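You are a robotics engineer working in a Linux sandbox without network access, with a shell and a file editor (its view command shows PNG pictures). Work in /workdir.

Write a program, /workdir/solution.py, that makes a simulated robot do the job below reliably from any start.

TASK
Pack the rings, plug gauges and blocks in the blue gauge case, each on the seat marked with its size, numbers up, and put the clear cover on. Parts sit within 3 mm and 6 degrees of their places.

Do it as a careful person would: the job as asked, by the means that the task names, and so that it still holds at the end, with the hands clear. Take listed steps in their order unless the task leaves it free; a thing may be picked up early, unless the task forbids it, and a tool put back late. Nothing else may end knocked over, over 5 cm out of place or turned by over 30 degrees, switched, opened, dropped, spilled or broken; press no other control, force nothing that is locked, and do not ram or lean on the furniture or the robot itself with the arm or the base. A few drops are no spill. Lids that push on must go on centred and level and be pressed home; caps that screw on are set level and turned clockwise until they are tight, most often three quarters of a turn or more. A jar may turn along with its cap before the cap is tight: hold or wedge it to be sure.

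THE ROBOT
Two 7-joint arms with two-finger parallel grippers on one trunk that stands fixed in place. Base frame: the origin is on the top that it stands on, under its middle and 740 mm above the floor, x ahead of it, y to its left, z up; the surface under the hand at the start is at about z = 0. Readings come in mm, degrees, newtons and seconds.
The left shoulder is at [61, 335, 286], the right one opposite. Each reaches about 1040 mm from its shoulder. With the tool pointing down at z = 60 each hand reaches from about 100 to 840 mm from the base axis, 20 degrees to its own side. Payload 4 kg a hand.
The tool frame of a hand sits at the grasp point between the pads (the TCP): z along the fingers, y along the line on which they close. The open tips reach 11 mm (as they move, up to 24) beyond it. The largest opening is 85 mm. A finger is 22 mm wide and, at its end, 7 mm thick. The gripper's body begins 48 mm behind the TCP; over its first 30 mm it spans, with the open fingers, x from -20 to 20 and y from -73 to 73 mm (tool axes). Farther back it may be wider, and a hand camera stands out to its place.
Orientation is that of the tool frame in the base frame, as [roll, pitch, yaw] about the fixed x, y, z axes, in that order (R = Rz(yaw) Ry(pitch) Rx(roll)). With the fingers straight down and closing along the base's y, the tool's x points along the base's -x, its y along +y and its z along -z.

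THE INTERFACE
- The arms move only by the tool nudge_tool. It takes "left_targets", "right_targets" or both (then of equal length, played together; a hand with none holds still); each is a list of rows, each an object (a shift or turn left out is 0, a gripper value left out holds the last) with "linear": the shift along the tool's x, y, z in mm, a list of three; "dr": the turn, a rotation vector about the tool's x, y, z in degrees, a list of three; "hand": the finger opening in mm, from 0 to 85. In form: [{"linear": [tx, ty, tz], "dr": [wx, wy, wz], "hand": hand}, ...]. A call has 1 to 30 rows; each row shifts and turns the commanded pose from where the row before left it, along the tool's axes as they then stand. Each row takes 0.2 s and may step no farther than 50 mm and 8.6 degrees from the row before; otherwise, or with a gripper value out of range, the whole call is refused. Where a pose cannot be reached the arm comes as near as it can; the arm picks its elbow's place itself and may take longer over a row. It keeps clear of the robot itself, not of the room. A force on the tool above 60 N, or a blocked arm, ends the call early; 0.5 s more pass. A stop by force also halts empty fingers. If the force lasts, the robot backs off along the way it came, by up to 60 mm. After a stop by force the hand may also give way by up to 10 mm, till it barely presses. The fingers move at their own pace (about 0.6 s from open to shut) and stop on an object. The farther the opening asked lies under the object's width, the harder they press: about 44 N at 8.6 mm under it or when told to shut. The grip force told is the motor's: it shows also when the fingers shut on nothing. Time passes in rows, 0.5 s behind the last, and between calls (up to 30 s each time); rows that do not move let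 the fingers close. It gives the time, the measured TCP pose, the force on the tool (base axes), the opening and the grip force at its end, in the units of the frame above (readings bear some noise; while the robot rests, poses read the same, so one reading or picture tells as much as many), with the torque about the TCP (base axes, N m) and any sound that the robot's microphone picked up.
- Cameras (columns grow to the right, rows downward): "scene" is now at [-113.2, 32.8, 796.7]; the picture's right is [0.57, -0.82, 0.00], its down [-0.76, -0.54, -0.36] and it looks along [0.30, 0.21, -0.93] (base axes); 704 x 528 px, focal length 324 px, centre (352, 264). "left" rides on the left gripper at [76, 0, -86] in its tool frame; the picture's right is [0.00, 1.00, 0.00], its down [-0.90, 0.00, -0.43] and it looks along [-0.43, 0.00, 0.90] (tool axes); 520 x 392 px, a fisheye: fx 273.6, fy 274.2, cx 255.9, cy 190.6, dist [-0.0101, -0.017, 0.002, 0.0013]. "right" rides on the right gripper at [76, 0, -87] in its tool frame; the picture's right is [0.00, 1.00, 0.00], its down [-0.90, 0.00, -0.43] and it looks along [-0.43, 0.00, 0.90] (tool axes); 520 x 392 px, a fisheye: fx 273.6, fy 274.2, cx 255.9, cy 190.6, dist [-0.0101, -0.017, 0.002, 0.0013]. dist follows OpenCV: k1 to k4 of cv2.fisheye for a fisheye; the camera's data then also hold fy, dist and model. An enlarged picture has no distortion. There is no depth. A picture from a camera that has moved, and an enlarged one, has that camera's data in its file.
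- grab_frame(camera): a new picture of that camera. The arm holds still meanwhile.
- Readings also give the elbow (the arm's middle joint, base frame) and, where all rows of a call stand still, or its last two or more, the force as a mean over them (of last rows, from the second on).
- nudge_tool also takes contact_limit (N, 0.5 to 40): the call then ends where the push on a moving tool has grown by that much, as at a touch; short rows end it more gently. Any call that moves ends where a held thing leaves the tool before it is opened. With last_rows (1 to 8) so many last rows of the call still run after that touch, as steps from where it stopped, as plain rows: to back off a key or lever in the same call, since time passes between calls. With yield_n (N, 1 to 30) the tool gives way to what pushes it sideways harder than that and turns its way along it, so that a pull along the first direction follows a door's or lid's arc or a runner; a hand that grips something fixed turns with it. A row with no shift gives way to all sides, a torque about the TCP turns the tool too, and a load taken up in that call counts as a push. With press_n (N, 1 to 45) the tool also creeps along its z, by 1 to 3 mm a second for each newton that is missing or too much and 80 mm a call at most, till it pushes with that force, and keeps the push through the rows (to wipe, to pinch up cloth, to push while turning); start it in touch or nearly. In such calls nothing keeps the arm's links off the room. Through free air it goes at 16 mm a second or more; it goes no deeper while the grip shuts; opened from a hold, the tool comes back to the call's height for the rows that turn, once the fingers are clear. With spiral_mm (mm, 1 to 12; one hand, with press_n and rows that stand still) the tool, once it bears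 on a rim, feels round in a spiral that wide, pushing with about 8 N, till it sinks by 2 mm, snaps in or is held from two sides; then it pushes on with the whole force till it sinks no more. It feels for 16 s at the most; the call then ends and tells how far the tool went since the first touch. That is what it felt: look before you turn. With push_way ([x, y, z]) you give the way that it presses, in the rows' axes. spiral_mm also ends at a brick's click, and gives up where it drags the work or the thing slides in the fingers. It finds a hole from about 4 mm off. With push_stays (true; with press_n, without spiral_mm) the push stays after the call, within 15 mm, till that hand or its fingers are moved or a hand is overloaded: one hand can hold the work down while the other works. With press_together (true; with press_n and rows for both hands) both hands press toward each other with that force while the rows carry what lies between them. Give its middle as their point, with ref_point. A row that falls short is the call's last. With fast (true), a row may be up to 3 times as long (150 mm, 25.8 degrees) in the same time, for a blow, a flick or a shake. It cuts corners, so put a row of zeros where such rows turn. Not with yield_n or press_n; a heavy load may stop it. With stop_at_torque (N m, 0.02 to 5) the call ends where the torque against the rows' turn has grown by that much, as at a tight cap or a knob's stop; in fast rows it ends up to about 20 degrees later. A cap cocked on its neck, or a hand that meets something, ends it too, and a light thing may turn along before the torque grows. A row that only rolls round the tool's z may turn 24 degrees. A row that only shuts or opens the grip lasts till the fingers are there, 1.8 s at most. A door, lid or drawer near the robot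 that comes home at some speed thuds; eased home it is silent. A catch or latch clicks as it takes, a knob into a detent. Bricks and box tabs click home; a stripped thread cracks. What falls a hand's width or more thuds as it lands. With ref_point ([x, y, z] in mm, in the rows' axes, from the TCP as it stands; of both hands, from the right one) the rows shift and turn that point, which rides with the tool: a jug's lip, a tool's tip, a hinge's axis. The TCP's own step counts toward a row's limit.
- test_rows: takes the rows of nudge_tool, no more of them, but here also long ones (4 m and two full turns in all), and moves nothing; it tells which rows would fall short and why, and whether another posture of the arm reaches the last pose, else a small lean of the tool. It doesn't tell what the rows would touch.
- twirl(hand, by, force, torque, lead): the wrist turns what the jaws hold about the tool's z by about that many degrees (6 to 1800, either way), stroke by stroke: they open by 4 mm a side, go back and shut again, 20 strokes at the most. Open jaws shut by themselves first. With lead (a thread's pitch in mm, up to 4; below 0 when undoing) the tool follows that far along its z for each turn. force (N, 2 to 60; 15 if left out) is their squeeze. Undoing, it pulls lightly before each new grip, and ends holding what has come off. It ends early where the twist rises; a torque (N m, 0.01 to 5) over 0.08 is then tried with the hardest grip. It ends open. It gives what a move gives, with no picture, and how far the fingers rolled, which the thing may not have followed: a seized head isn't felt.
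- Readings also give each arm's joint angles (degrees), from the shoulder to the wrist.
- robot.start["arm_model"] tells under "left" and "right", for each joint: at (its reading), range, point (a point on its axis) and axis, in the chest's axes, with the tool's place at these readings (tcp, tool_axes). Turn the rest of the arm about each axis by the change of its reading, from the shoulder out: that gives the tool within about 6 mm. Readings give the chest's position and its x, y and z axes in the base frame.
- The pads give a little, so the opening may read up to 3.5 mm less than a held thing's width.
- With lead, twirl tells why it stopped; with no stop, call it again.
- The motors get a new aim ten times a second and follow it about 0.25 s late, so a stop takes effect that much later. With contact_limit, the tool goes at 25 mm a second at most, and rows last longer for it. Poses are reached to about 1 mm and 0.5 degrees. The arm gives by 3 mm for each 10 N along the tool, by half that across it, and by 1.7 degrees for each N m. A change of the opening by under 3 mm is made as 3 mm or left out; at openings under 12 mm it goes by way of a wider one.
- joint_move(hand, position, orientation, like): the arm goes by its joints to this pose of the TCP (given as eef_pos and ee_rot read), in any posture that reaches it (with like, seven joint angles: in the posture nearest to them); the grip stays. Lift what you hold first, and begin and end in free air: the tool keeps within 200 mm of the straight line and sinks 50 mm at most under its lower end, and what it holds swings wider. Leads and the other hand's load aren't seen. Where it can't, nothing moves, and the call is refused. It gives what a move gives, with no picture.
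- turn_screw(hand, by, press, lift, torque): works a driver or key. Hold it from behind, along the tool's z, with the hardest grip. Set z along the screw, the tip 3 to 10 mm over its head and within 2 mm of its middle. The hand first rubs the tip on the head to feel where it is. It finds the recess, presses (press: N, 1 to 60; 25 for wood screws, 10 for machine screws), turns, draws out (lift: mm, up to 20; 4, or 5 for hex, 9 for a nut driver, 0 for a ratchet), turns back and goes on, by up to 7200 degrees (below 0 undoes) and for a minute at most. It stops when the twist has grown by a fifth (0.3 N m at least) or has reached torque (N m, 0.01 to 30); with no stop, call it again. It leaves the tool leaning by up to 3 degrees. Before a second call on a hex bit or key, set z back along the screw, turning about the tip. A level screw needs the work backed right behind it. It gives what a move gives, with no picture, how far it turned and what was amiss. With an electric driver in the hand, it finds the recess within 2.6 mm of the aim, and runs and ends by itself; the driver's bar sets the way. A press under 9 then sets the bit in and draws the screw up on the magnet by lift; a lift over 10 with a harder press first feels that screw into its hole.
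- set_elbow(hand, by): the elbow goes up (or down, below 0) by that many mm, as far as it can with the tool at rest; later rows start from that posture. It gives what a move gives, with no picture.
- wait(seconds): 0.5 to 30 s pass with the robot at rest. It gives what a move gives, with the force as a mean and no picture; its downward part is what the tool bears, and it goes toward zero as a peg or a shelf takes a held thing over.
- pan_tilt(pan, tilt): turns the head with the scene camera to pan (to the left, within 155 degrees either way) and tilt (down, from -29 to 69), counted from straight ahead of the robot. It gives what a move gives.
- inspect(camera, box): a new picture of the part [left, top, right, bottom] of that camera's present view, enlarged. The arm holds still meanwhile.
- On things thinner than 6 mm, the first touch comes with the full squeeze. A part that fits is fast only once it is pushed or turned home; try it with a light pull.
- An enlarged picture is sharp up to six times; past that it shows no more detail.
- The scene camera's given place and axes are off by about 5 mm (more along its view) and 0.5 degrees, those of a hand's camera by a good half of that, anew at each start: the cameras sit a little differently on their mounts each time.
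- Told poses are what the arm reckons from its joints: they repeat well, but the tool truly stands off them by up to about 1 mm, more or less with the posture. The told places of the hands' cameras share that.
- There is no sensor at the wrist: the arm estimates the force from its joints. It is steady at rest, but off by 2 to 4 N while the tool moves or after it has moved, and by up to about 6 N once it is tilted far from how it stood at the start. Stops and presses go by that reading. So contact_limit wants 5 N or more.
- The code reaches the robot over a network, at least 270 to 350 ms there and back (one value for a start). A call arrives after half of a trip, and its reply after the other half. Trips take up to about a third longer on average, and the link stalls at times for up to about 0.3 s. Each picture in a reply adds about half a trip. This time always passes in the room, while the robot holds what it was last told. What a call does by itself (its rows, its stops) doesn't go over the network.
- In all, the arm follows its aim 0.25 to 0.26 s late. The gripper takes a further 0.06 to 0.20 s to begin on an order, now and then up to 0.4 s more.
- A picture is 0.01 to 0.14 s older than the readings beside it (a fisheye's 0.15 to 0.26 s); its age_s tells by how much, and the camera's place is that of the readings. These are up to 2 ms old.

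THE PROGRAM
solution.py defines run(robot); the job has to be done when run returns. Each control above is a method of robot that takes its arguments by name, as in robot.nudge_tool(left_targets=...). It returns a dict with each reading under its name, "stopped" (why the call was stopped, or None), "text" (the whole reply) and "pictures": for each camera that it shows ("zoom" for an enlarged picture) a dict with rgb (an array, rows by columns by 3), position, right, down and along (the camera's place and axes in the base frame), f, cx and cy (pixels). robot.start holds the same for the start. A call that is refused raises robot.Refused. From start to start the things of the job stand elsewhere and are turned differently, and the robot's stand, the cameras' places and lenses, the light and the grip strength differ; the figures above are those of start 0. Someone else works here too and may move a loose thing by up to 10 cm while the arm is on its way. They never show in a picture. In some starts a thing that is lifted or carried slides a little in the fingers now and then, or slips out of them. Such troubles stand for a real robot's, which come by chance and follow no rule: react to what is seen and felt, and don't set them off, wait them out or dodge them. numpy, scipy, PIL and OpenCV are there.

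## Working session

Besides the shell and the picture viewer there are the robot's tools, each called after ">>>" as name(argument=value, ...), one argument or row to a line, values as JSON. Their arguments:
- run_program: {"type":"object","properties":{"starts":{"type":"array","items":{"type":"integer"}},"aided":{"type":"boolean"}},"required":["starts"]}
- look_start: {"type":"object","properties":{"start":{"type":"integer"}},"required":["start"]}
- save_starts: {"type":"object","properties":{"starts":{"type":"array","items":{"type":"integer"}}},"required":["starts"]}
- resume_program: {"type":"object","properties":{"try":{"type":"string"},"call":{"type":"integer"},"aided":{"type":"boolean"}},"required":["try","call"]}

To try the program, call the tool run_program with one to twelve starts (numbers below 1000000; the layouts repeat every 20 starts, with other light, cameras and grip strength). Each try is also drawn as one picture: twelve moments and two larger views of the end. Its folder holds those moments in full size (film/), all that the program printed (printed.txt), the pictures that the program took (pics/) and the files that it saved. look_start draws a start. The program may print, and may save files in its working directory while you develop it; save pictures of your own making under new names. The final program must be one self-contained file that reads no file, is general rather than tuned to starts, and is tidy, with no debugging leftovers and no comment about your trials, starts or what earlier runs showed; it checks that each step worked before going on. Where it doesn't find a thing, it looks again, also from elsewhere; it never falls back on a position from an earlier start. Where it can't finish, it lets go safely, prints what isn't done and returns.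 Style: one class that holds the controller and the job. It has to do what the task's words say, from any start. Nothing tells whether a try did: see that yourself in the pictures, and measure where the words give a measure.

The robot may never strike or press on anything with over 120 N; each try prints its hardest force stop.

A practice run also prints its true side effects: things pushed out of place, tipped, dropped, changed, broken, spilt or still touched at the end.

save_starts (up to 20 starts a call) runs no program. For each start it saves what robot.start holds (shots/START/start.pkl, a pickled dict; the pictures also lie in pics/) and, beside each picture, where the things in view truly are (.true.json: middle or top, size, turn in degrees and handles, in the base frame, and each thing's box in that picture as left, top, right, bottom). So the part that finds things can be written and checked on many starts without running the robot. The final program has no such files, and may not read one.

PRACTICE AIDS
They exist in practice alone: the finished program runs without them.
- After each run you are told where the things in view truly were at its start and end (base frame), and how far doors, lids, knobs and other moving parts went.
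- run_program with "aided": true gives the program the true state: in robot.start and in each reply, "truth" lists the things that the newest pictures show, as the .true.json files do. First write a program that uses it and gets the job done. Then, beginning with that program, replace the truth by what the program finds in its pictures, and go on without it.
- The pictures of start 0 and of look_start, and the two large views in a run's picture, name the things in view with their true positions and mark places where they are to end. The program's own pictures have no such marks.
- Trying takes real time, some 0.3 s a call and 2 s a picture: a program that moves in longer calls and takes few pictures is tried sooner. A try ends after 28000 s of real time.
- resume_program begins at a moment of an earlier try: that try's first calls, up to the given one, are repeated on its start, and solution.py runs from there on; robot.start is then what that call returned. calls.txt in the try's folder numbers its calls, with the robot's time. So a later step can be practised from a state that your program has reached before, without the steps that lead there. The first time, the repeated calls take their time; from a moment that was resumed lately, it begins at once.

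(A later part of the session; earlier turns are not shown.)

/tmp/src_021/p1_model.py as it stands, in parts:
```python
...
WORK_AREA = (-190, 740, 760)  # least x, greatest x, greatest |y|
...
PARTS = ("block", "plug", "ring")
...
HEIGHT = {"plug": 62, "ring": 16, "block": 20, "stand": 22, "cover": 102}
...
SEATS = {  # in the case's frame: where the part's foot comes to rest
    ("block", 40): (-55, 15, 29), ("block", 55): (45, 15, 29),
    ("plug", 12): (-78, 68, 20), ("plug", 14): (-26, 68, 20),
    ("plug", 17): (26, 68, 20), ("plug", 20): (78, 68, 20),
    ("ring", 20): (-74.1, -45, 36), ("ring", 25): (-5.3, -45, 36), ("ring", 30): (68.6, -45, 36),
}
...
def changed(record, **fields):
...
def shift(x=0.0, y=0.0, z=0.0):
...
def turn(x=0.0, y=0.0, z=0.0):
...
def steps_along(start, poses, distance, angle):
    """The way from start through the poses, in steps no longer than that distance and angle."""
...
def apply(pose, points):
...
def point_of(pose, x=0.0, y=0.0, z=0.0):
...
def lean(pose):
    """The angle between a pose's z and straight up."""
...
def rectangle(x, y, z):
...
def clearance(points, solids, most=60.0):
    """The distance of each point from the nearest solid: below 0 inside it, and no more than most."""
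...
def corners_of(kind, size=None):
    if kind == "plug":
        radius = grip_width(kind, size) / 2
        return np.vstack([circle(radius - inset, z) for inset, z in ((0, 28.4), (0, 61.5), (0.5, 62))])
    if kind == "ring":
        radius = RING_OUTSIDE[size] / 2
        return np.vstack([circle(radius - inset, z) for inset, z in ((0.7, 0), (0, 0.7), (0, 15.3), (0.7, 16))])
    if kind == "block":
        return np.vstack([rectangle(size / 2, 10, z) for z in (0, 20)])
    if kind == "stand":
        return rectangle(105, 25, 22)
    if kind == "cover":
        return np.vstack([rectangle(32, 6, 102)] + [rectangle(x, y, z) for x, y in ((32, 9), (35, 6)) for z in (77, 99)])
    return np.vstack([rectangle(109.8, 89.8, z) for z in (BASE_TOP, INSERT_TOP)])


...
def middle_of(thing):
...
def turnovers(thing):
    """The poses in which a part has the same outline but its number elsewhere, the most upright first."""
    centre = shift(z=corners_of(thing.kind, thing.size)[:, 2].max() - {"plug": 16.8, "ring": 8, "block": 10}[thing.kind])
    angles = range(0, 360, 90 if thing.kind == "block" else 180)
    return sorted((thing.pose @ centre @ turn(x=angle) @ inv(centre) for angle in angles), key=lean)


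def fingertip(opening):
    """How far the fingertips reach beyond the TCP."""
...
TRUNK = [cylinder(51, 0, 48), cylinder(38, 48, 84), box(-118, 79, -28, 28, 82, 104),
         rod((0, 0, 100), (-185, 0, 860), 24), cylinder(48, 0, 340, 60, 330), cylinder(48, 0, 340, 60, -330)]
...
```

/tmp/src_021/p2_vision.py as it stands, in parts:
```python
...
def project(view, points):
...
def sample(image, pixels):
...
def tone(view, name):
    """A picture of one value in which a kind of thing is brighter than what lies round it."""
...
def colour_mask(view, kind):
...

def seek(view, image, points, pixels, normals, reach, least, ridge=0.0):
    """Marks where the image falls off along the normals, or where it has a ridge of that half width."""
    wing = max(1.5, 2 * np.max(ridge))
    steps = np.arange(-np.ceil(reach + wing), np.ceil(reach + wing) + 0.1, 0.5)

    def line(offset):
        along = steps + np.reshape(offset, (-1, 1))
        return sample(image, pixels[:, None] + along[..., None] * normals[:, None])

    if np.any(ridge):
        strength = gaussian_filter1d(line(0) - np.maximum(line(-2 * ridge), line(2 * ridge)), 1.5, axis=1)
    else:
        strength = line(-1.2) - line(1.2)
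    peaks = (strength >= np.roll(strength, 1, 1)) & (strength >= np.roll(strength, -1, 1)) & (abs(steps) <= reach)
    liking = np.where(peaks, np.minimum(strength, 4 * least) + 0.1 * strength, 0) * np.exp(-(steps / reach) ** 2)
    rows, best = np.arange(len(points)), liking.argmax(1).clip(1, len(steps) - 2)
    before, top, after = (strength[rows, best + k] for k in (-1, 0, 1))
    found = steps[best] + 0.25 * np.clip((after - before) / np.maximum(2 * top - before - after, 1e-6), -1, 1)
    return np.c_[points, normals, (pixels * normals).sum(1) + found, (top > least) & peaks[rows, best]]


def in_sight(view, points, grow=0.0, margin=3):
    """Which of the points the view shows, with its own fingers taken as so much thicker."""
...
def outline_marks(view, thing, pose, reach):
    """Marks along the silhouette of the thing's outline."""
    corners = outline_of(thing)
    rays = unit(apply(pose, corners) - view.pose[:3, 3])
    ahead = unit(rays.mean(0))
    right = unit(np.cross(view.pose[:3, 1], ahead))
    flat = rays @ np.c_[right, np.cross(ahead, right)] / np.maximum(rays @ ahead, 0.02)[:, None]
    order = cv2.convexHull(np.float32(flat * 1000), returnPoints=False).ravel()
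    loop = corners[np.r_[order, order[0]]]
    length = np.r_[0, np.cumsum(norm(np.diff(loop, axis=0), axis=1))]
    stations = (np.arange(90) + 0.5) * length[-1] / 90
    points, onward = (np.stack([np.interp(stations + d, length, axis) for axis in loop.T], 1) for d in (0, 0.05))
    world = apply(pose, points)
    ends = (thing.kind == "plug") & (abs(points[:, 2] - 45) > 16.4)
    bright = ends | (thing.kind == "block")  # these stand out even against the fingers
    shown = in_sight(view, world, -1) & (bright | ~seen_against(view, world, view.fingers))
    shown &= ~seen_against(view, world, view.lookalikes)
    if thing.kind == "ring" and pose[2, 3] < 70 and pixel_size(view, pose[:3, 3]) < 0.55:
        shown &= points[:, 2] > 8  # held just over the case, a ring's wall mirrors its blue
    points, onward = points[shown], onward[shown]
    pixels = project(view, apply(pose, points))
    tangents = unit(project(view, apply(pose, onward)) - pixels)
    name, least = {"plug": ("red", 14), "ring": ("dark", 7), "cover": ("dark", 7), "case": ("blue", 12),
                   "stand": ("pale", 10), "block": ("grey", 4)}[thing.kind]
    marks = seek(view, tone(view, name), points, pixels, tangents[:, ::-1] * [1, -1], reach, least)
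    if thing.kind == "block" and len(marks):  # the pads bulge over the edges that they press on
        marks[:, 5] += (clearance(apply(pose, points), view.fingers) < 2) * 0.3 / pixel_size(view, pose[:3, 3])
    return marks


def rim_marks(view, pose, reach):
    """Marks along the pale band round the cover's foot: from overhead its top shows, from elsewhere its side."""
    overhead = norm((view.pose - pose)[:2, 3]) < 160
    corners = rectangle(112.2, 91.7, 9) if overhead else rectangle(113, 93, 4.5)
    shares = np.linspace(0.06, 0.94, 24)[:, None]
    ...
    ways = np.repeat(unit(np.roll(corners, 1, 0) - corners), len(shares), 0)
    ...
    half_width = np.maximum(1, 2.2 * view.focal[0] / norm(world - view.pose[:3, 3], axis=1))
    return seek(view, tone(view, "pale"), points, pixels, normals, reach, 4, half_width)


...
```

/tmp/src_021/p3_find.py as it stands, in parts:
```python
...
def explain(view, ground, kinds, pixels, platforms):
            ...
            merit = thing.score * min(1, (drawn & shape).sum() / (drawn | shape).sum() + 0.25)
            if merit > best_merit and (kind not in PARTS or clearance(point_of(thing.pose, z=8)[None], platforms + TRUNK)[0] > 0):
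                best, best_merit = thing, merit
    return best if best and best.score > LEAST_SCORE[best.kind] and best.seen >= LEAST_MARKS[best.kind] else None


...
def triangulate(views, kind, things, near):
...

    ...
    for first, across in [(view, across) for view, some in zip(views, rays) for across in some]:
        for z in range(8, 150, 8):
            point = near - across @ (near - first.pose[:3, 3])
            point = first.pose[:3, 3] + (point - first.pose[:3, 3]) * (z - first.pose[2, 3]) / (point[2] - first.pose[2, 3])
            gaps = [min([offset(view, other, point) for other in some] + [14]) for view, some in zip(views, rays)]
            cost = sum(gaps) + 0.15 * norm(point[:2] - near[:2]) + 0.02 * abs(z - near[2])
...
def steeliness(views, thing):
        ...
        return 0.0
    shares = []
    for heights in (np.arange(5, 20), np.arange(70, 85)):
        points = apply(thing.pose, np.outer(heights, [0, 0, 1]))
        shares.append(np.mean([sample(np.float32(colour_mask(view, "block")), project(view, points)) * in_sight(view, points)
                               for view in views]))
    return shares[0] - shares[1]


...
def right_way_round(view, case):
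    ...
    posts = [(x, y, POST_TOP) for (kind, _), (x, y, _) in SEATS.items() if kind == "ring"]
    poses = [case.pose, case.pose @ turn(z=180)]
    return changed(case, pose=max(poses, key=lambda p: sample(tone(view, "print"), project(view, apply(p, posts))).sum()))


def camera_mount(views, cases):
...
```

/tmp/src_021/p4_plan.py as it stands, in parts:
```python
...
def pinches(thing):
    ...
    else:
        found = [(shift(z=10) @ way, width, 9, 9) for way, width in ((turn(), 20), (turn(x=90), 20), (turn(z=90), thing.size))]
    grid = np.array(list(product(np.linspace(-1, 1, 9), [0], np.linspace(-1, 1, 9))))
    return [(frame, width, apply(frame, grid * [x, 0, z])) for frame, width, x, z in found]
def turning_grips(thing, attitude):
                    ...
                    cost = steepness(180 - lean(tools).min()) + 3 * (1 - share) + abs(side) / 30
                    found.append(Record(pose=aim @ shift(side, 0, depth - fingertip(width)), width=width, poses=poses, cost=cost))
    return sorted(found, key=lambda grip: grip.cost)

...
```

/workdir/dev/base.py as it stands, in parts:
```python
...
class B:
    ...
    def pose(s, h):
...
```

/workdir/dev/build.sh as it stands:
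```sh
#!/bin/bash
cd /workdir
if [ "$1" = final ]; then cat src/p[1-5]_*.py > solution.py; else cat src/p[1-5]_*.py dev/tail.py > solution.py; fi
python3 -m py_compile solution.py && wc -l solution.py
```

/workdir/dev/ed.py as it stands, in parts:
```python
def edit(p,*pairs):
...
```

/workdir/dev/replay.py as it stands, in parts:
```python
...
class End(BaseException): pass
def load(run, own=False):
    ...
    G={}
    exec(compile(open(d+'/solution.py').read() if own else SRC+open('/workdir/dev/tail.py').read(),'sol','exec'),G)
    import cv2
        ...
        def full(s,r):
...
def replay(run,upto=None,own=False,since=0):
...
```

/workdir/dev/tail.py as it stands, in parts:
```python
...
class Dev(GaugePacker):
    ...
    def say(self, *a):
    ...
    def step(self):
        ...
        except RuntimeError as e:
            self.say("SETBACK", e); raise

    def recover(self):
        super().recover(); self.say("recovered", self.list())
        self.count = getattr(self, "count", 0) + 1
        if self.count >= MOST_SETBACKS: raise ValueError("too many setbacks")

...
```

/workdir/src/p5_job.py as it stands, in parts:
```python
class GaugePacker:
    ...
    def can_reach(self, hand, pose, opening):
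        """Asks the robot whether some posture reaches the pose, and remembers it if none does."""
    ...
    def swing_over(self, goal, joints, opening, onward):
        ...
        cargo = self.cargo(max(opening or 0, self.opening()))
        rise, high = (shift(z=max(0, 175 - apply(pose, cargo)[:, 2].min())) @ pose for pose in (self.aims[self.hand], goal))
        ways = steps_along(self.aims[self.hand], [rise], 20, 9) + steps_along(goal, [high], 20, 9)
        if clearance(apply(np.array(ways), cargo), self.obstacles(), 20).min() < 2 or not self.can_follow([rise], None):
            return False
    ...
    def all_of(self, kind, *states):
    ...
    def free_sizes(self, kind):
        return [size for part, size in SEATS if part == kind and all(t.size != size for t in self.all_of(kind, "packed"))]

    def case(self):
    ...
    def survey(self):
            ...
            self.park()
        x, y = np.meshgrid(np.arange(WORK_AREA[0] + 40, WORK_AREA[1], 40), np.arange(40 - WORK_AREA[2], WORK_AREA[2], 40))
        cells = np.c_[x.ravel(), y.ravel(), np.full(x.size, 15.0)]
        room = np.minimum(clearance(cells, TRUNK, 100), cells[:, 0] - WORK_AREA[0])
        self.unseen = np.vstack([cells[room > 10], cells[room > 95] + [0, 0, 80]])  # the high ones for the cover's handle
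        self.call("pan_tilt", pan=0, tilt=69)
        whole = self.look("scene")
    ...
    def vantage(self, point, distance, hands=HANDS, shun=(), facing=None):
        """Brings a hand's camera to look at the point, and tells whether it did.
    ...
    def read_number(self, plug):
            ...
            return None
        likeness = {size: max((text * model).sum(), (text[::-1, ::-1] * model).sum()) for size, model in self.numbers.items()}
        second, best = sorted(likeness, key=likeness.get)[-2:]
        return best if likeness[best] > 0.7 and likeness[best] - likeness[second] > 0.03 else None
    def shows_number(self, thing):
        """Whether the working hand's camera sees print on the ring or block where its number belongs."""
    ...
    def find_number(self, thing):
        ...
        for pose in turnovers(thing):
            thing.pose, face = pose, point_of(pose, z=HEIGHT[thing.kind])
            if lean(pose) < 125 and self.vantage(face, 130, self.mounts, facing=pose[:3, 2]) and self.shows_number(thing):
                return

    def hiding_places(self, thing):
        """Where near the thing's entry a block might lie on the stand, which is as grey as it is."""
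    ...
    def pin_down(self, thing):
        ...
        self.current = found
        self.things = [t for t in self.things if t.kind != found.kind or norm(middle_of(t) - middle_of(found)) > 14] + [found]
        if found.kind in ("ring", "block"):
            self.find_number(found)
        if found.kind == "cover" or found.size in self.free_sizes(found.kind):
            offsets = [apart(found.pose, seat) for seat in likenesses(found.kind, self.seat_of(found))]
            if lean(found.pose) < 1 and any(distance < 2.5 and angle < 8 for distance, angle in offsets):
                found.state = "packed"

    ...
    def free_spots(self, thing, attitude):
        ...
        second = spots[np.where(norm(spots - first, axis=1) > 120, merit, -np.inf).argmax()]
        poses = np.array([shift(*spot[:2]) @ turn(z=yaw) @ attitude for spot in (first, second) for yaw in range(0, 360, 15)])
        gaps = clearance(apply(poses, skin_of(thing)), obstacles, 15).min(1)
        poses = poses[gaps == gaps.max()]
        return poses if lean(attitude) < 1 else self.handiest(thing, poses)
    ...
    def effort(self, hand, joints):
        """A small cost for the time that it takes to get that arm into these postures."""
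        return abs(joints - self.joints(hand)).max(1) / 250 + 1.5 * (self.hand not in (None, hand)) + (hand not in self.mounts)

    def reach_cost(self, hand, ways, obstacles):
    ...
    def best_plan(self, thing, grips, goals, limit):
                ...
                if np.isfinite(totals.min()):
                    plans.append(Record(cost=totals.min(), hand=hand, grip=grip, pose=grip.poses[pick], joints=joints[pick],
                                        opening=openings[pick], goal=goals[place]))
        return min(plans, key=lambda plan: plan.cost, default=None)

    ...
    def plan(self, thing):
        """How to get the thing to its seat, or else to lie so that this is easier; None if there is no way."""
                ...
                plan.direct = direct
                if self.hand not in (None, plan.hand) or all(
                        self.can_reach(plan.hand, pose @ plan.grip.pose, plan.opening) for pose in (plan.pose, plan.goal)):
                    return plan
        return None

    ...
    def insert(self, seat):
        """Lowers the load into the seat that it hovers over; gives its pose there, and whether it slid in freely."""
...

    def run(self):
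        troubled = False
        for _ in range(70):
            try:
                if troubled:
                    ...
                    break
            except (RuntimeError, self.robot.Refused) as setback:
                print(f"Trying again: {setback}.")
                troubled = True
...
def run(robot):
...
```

```bash
cd /workdir; python3 - <<'E'
import sys; sys.path.insert(0,'/workdir/dev'); from ed import edit
edit('src/p1_model.py',
('''        return np.vstack([rectangle(32, 6, 102)] + [rectangle(x, y, z) for x, y in ((32, 9), (35, 6)) for z in (77, 99)])
''','''        flanks = [rectangle(x, y, z) for x, y in ((32, 9), (35, 6)) for z in (77, 99)]
        return np.vstack([rectangle(32, 6, 102), *flanks])
'''),
('''    centre = shift(z=corners_of(thing.kind, thing.size)[:, 2].max() - {"plug": 16.8, "ring": 8, "block": 10}[thing.kind])
''','''    centre = shift(z={"plug": 45.2, "ring": 8, "block": 10}[thing.kind])
'''))
edit('src/p2_vision.py',
('def seek(view, image,','def seek(image,'),
('seek(view, tone(view, name),','seek(tone(view, name),'),
('seek(view, tone(view, "pale"),','seek(tone(view, "pale"),'))
edit('src/p3_find.py',
('''            if merit > best_merit and (kind not in PARTS or clearance(point_of(thing.pose, z=8)[None], platforms + TRUNK)[0] > 0):
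''','''            is_clear = kind not in PARTS or clearance(apply(thing.pose, [[0, 0, 8]]), platforms + TRUNK)[0] > 0
            if merit > best_merit and is_clear:
'''),
('''        for z in range(8, 150, 8):
            point = near - across @ (near - first.pose[:3, 3])
            point = first.pose[:3, 3] + (point - first.pose[:3, 3]) * (z - first.pose[2, 3]) / (point[2] - first.pose[2, 3])
''','''        eye = first.pose[:3, 3]
        ray = near - eye - across @ (near - eye)
        for z in range(8, 150, 8):
            point = eye + ray * (z - eye[2]) / ray[2]
'''),
('''    shares = []
    for heights in (np.arange(5, 20), np.arange(70, 85)):
        points = apply(thing.pose, np.outer(heights, [0, 0, 1]))
        shares.append(np.mean([sample(np.float32(colour_mask(view, "block")), project(view, points)) * in_sight(view, points)
                               for view in views]))
    return shares[0] - shares[1]
''','''    points = apply(thing.pose, np.outer(np.r_[5:20, 70:85], [0, 0, 1]))
    steel = np.mean([sample(np.float32(colour_mask(view, "block")), project(view, points)) * in_sight(view, points)
                     for view in views], 0)
    return steel[:15].mean() - steel[15:].mean()
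'''),
('''    poses = [case.pose, case.pose @ turn(z=180)]
    return changed(case, pose=max(poses, key=lambda p: sample(tone(view, "print"), project(view, apply(p, posts))).sum()))
''','''    poses = [case.pose, case.pose @ turn(z=180)]
    brightness = [sample(tone(view, "print"), project(view, apply(pose, posts))).sum() for pose in poses]
    return changed(case, pose=poses[np.argmax(brightness)])
'''))
edit('src/p4_plan.py',
('''        found = [(shift(z=10) @ way, width, 9, 9) for way, width in ((turn(), 20), (turn(x=90), 20), (turn(z=90), thing.size))]
''','''        ways = (turn(), 20), (turn(x=90), 20), (turn(z=90), thing.size)
        found = [(shift(z=10) @ way, width, 9, 9) for way, width in ways]
'''),
('''                    found.append(Record(pose=aim @ shift(side, 0, depth - fingertip(width)), width=width, poses=poses, cost=cost))
''','''                    tool = aim @ shift(side, 0, depth - fingertip(width))
                    found.append(Record(pose=tool, width=width, poses=poses, cost=cost))
'''))
edit('src/p5_job.py',
('''        rise, high = (shift(z=max(0, 175 - apply(pose, cargo)[:, 2].min())) @ pose for pose in (self.aims[self.hand], goal))
        ways = steps_along(self.aims[self.hand], [rise], 20, 9) + steps_along(goal, [high], 20, 9)
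''','''        start = self.aims[self.hand]
        rise, high = (shift(z=max(0, 175 - apply(pose, cargo)[:, 2].min())) @ pose for pose in (start, goal))
        ways = steps_along(start, [rise], 20, 9) + steps_along(goal, [high], 20, 9)
'''),
('''        return [size for part, size in SEATS if part == kind and all(t.size != size for t in self.all_of(kind, "packed"))]
''','''        filled_seats = [t.size for t in self.all_of(kind, "packed")]
        return [size for part, size in SEATS if part == kind and size not in filled_seats]
'''),
('''        x, y = np.meshgrid(np.arange(WORK_AREA[0] + 40, WORK_AREA[1], 40), np.arange(40 - WORK_AREA[2], WORK_AREA[2], 40))
        cells = np.c_[x.ravel(), y.ravel(), np.full(x.size, 15.0)]
        room = np.minimum(clearance(cells, TRUNK, 100), cells[:, 0] - WORK_AREA[0])
        self.unseen = np.vstack([cells[room > 10], cells[room > 95] + [0, 0, 80]])  # the high ones for the cover's handle
''','''        near, far, side = WORK_AREA
        x, y = np.meshgrid(np.arange(near + 40, far, 40), np.arange(40 - side, side, 40))
        cells = np.c_[x.ravel(), y.ravel(), np.full(x.size, 15.0)]
        room = np.minimum(clearance(cells, TRUNK, 100), cells[:, 0] - near)
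        handle_places = cells[room > 95] + [0, 0, 80]
        self.unseen = np.vstack([cells[room > 10], handle_places])
'''),
('''        likeness = {size: max((text * model).sum(), (text[::-1, ::-1] * model).sum()) for size, model in self.numbers.items()}
''','''        likeness = {size: max((text * model).sum(), (np.flip(text) * model).sum())
                    for size, model in self.numbers.items()}
'''),
('''            thing.pose, face = pose, point_of(pose, z=HEIGHT[thing.kind])
            if lean(pose) < 125 and self.vantage(face, 130, self.mounts, facing=pose[:3, 2]) and self.shows_number(thing):
                return
''','''            thing.pose, face = pose, point_of(pose, z=HEIGHT[thing.kind])
            in_view = lean(pose) < 125 and self.vantage(face, 130, self.mounts, facing=pose[:3, 2])
            if in_view and self.shows_number(thing):
                return
'''),
('''        self.things = [t for t in self.things if t.kind != found.kind or norm(middle_of(t) - middle_of(found)) > 14] + [found]
''','''        self.things = [t for t in self.things if t.kind != found.kind or norm(middle_of(t) - middle_of(found)) > 14]
        self.things.append(found)
'''),
('''            if lean(found.pose) < 1 and any(distance < 2.5 and angle < 8 for distance, angle in offsets):
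''','''            play = 4 if found.kind == "cover" else 2.5
            if lean(found.pose) < 1 and any(distance < play and angle < 8 for distance, angle in offsets):
'''),
('''        poses = np.array([shift(*spot[:2]) @ turn(z=yaw) @ attitude for spot in (first, second) for yaw in range(0, 360, 15)])
''','''        poses = np.array([shift(*spot[:2]) @ turn(z=yaw) @ attitude
                          for spot, yaw in product((first, second), range(0, 360, 15))])
'''),
('''        return abs(joints - self.joints(hand)).max(1) / 250 + 1.5 * (self.hand not in (None, hand)) + (hand not in self.mounts)
''','''        change_over, calibration = 1.5 * (self.hand not in (None, hand)), hand not in self.mounts
        return abs(joints - self.joints(hand)).max(1) / 250 + change_over + calibration
'''),
('''                    plans.append(Record(cost=totals.min(), hand=hand, grip=grip, pose=grip.poses[pick], joints=joints[pick],
                                        opening=openings[pick], goal=goals[place]))
''','''                    plans.append(Record(cost=totals.min(), hand=hand, grip=grip, pose=grip.poses[pick],
                                        joints=joints[pick], opening=openings[pick], goal=goals[place]))
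'''),
('''                if self.hand not in (None, plan.hand) or all(
                        self.can_reach(plan.hand, pose @ plan.grip.pose, plan.opening) for pose in (plan.pose, plan.goal)):
                    return plan
''','''                tools = plan.pose @ plan.grip.pose, plan.goal @ plan.grip.pose
                if self.hand not in (None, plan.hand) or all(self.can_reach(plan.hand, t, plan.opening) for t in tools):
                    return plan
'''),
('''    def run(self):
        troubled = False
''','''    def run(self):
        setbacks = RuntimeError, ValueError, IndexError, self.robot.Refused  # also of a fit with nothing to go by
        troubled = False
'''),
('''            except (RuntimeError, self.robot.Refused) as setback:
                print(f"Trying''','''            except setbacks as setback:
                print(f"Trying'''),
('''        except (RuntimeError, self.robot.Refused) as setback:
            print(f"The hand''','''        except setbacks as setback:
            print(f"The hand'''),
)
E
python3 dev/lint.py; cat dev/replay.py; cat dev/exp_drop.py
```

```text
unused fn run
unused attrs []
"""replay(run, upto) -> job object driven by a logged run; fits are recorded in FITS as (call, views, result)"""
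import glob,pickle,os,sys
SRC=''.join(open(f).read() for f in sorted(glob.glob('/workdir/src/p[1-5]_*.py')))
class End(BaseException): pass
def load(run, own=False):
    d=f'/workdir/runs/{run}'
    G={}
    exec(compile(open(d+'/solution.py').read() if own else SRC+open('/workdir/dev/tail.py').read(),'sol','exec'),G)
    import cv2
    log=pickle.load(open(d+'/log.pkl','rb'))
    files=sorted((f for f in glob.glob(d+'/pics/*.png') if not os.path.basename(f).startswith('000')),key=lambda f:int(os.path.basename(f).split('_')[0]))
    k=0
    for i,(n,a,r) in enumerate(log):
        if isinstance(r,str): continue
        for c,p in r['pictures'].items():
            if i==0: p['file']=f'{d}/pics/000_{c}.png'
            else: p['file']=files[k]; k+=1
    class R:
        class Refused(Exception): pass
        def __init__(s): s.i=0; s.start=s.full(log[0][2]); s.upto=len(log)-1
        def full(s,r):
            r=dict(r); r['pictures']={c:{**p,'rgb':cv2.imread(p['file'])[...,::-1]} for c,p in r['pictures'].items()}; return r
        def __getattr__(s,name):
            def f(**a):
                s.i+=1
                if s.i>s.upto: raise End('end')
                if log[s.i][0]!=name: raise End(f'diverged at {s.i}: {name} vs {log[s.i][0]}')
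                if isinstance(log[s.i][2],str): raise s.Refused(log[s.i][2])
                return s.full(log[s.i][2])
            return f
    return G,R(),log
def replay(run,upto=None,own=False,since=0):
    os.chdir('/tmp'); G,r,log=load(run,own)
    if upto: r.upto=upto
    fits=[]; fit0=G['fit']
    def fit(views,thing,*a,**k):
        out=fit0(views,thing,*a,**k)
        if r.i>=since: fits.append((r.i,views,thing,out,a,sys._getframe(1).f_code.co_name+'<'+sys._getframe(2).f_code.co_name))
        return out
    G['fit']=fit
    job=G['KLASS'](r)
    try: job.run()
    except (End,ValueError) as e: print(e)
    G['fit']=fit0
    return G,job,fits,log
def show(G,view,res,zoom=3,size=130,k=0):
    import numpy as np,cv2
    m=res.marks[k]; px=G['project'](view,G['apply'](res.pose,m[:,:3])); e=G['misses'](view,m,res.pose)
    allpx=G['silhouette'](view,res); c=(allpx.max(0)+allpx.min(0))/2
    if res.kind in('case','cover'): zoom,size,c=1,520,np.array([260,196])
    M=np.array([[zoom,0,zoom*(size/2-c[0])],[0,zoom,zoom*(size/2-c[1])]],float)
    img=cv2.warpAffine(np.clip(view.rgb,0,255).astype(np.uint8),M,(int(zoom*size),)*2,flags=cv2.INTER_CUBIC)
    for p,mm,ee in zip(px,m,e):
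        a=M@np.r_[p,1]; b=M@np.r_[p-ee*mm[3:5],1]
        cv2.circle(img,tuple(np.int32(a)),1,(255,0,255) if mm[6] else (0,0,255),-1)
        if mm[6] and abs(ee)>0.8: cv2.line(img,tuple(np.int32(a)),tuple(np.int32(b)),(255,255,0),1)
    cv2.putText(img,f'{res.kind}{res.size} s{res.score:.2f} n{res.seen}',(4,14),0,0.5,(255,255,0),1)
    return img
def sheet(imgs,path='/workdir/pics/a.png',cols=4,size=390):
    import numpy as np,cv2
    imgs=[cv2.resize(i,(size,size*i.shape[0]//i.shape[1]),interpolation=cv2.INTER_AREA) for i in imgs]
    h=max(i.shape[0] for i in imgs)
    out=np.zeros((h*-(-len(imgs)//cols),size*min(cols,len(imgs)),3),np.uint8)
    for k,i in enumerate(imgs): out[k//cols*h:k//cols*h+i.shape[0],k%cols*size:k%cols*size+size]=i
    cv2.imwrite(path,out[...,::-1])


# ======================= experiment: drop parts in transit, let the recovery run =======================
class Drop(Dev):
    def __init__(self, robot):
        super().__init__(robot)
        self.rng = np.random.default_rng(int(abs(robot.start["left_eef_pos"][0]) * 10) + SEED)
        self.armed, self.tried = False, set()

    def carry(self, goals):
        key = self.load.thing.kind, self.load.thing.size
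        self.armed = key not in self.tried and self.rng.random() < ODDS[key[0]]
        self.tried.add(key)
        return super().carry(goals)

    def play(self, poses, opening=None, **options):
        if not (self.armed and self.load and len(poses) > 3):
            return super().play(poses, opening, **options)
        self.armed = False
        rows = rows_of(self.aims[self.hand], poses, None)[:30]
        k = int(self.rng.choice([self.rng.integers(0, len(rows) - 1), max(0, len(rows) - self.rng.integers(3, 6))]))
        for row in rows[k:]:
            row["hand"] = float(self.load.width + 8)
        self.call("nudge_tool", **{self.hand + "_targets": rows[:k + 3]})
        self.aims[self.hand] = self.tool()
        self.say("DROP", self.load.thing.kind, self.load.thing.size, np.round(self.tool()[:3, 3]))
        self.load.width = 200
        self.check_grip()


KLASS, MOST_SETBACKS, SEED = Drop, 22, 0
ODDS = dict(block=0.7, plug=0.4, ring=0.5, cover=0.5)
```

```bash
cd /workdir; python3 - <<'E'
import sys; sys.path.insert(0,'/workdir/dev'); from ed import edit
edit('dev/tail.py',('raise ValueError("too many setbacks")','raise KeyError("too many setbacks")'),
('''            self.say("SETBACK", e); raise
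''','''            self.say("SETBACK", e); raise
        except (ValueError, IndexError):
            self.say("BUG", traceback.format_exc()); raise
'''))
E
cd dev; for r in 021_start64 021_start65 021_start80 021_start71; do ( timeout 500 python3 -c "
from replay import *
G,job,f,log=replay('$r'); print('$r',len(log),job.robot.i)" 2>&1 | tail -4 ) & 
if [ $r = 021_start65 ]; then wait; fi; done; wait
```

```text
Trying again: the left hand did not get there (out of reach).
diverged at 141: nudge_tool vs grab_frame
021_start64 455 141
All gauges are packed and the cover is on.
021_start65 297 296
Trying again: the ring has moved.
Trying again: the ring slipped out of the fingers.
All gauges are packed and the cover is on.
021_start71 327 326
Trying again: the fingers did not close on the block.
All gauges are packed and the cover is on.
021_start80 313 312
```

```bash
cd /workdir; dev/build.sh final; grep -nE "open\(|pickle|truth|import os|import time" solution.py
```

```text
1953 solution.py
```

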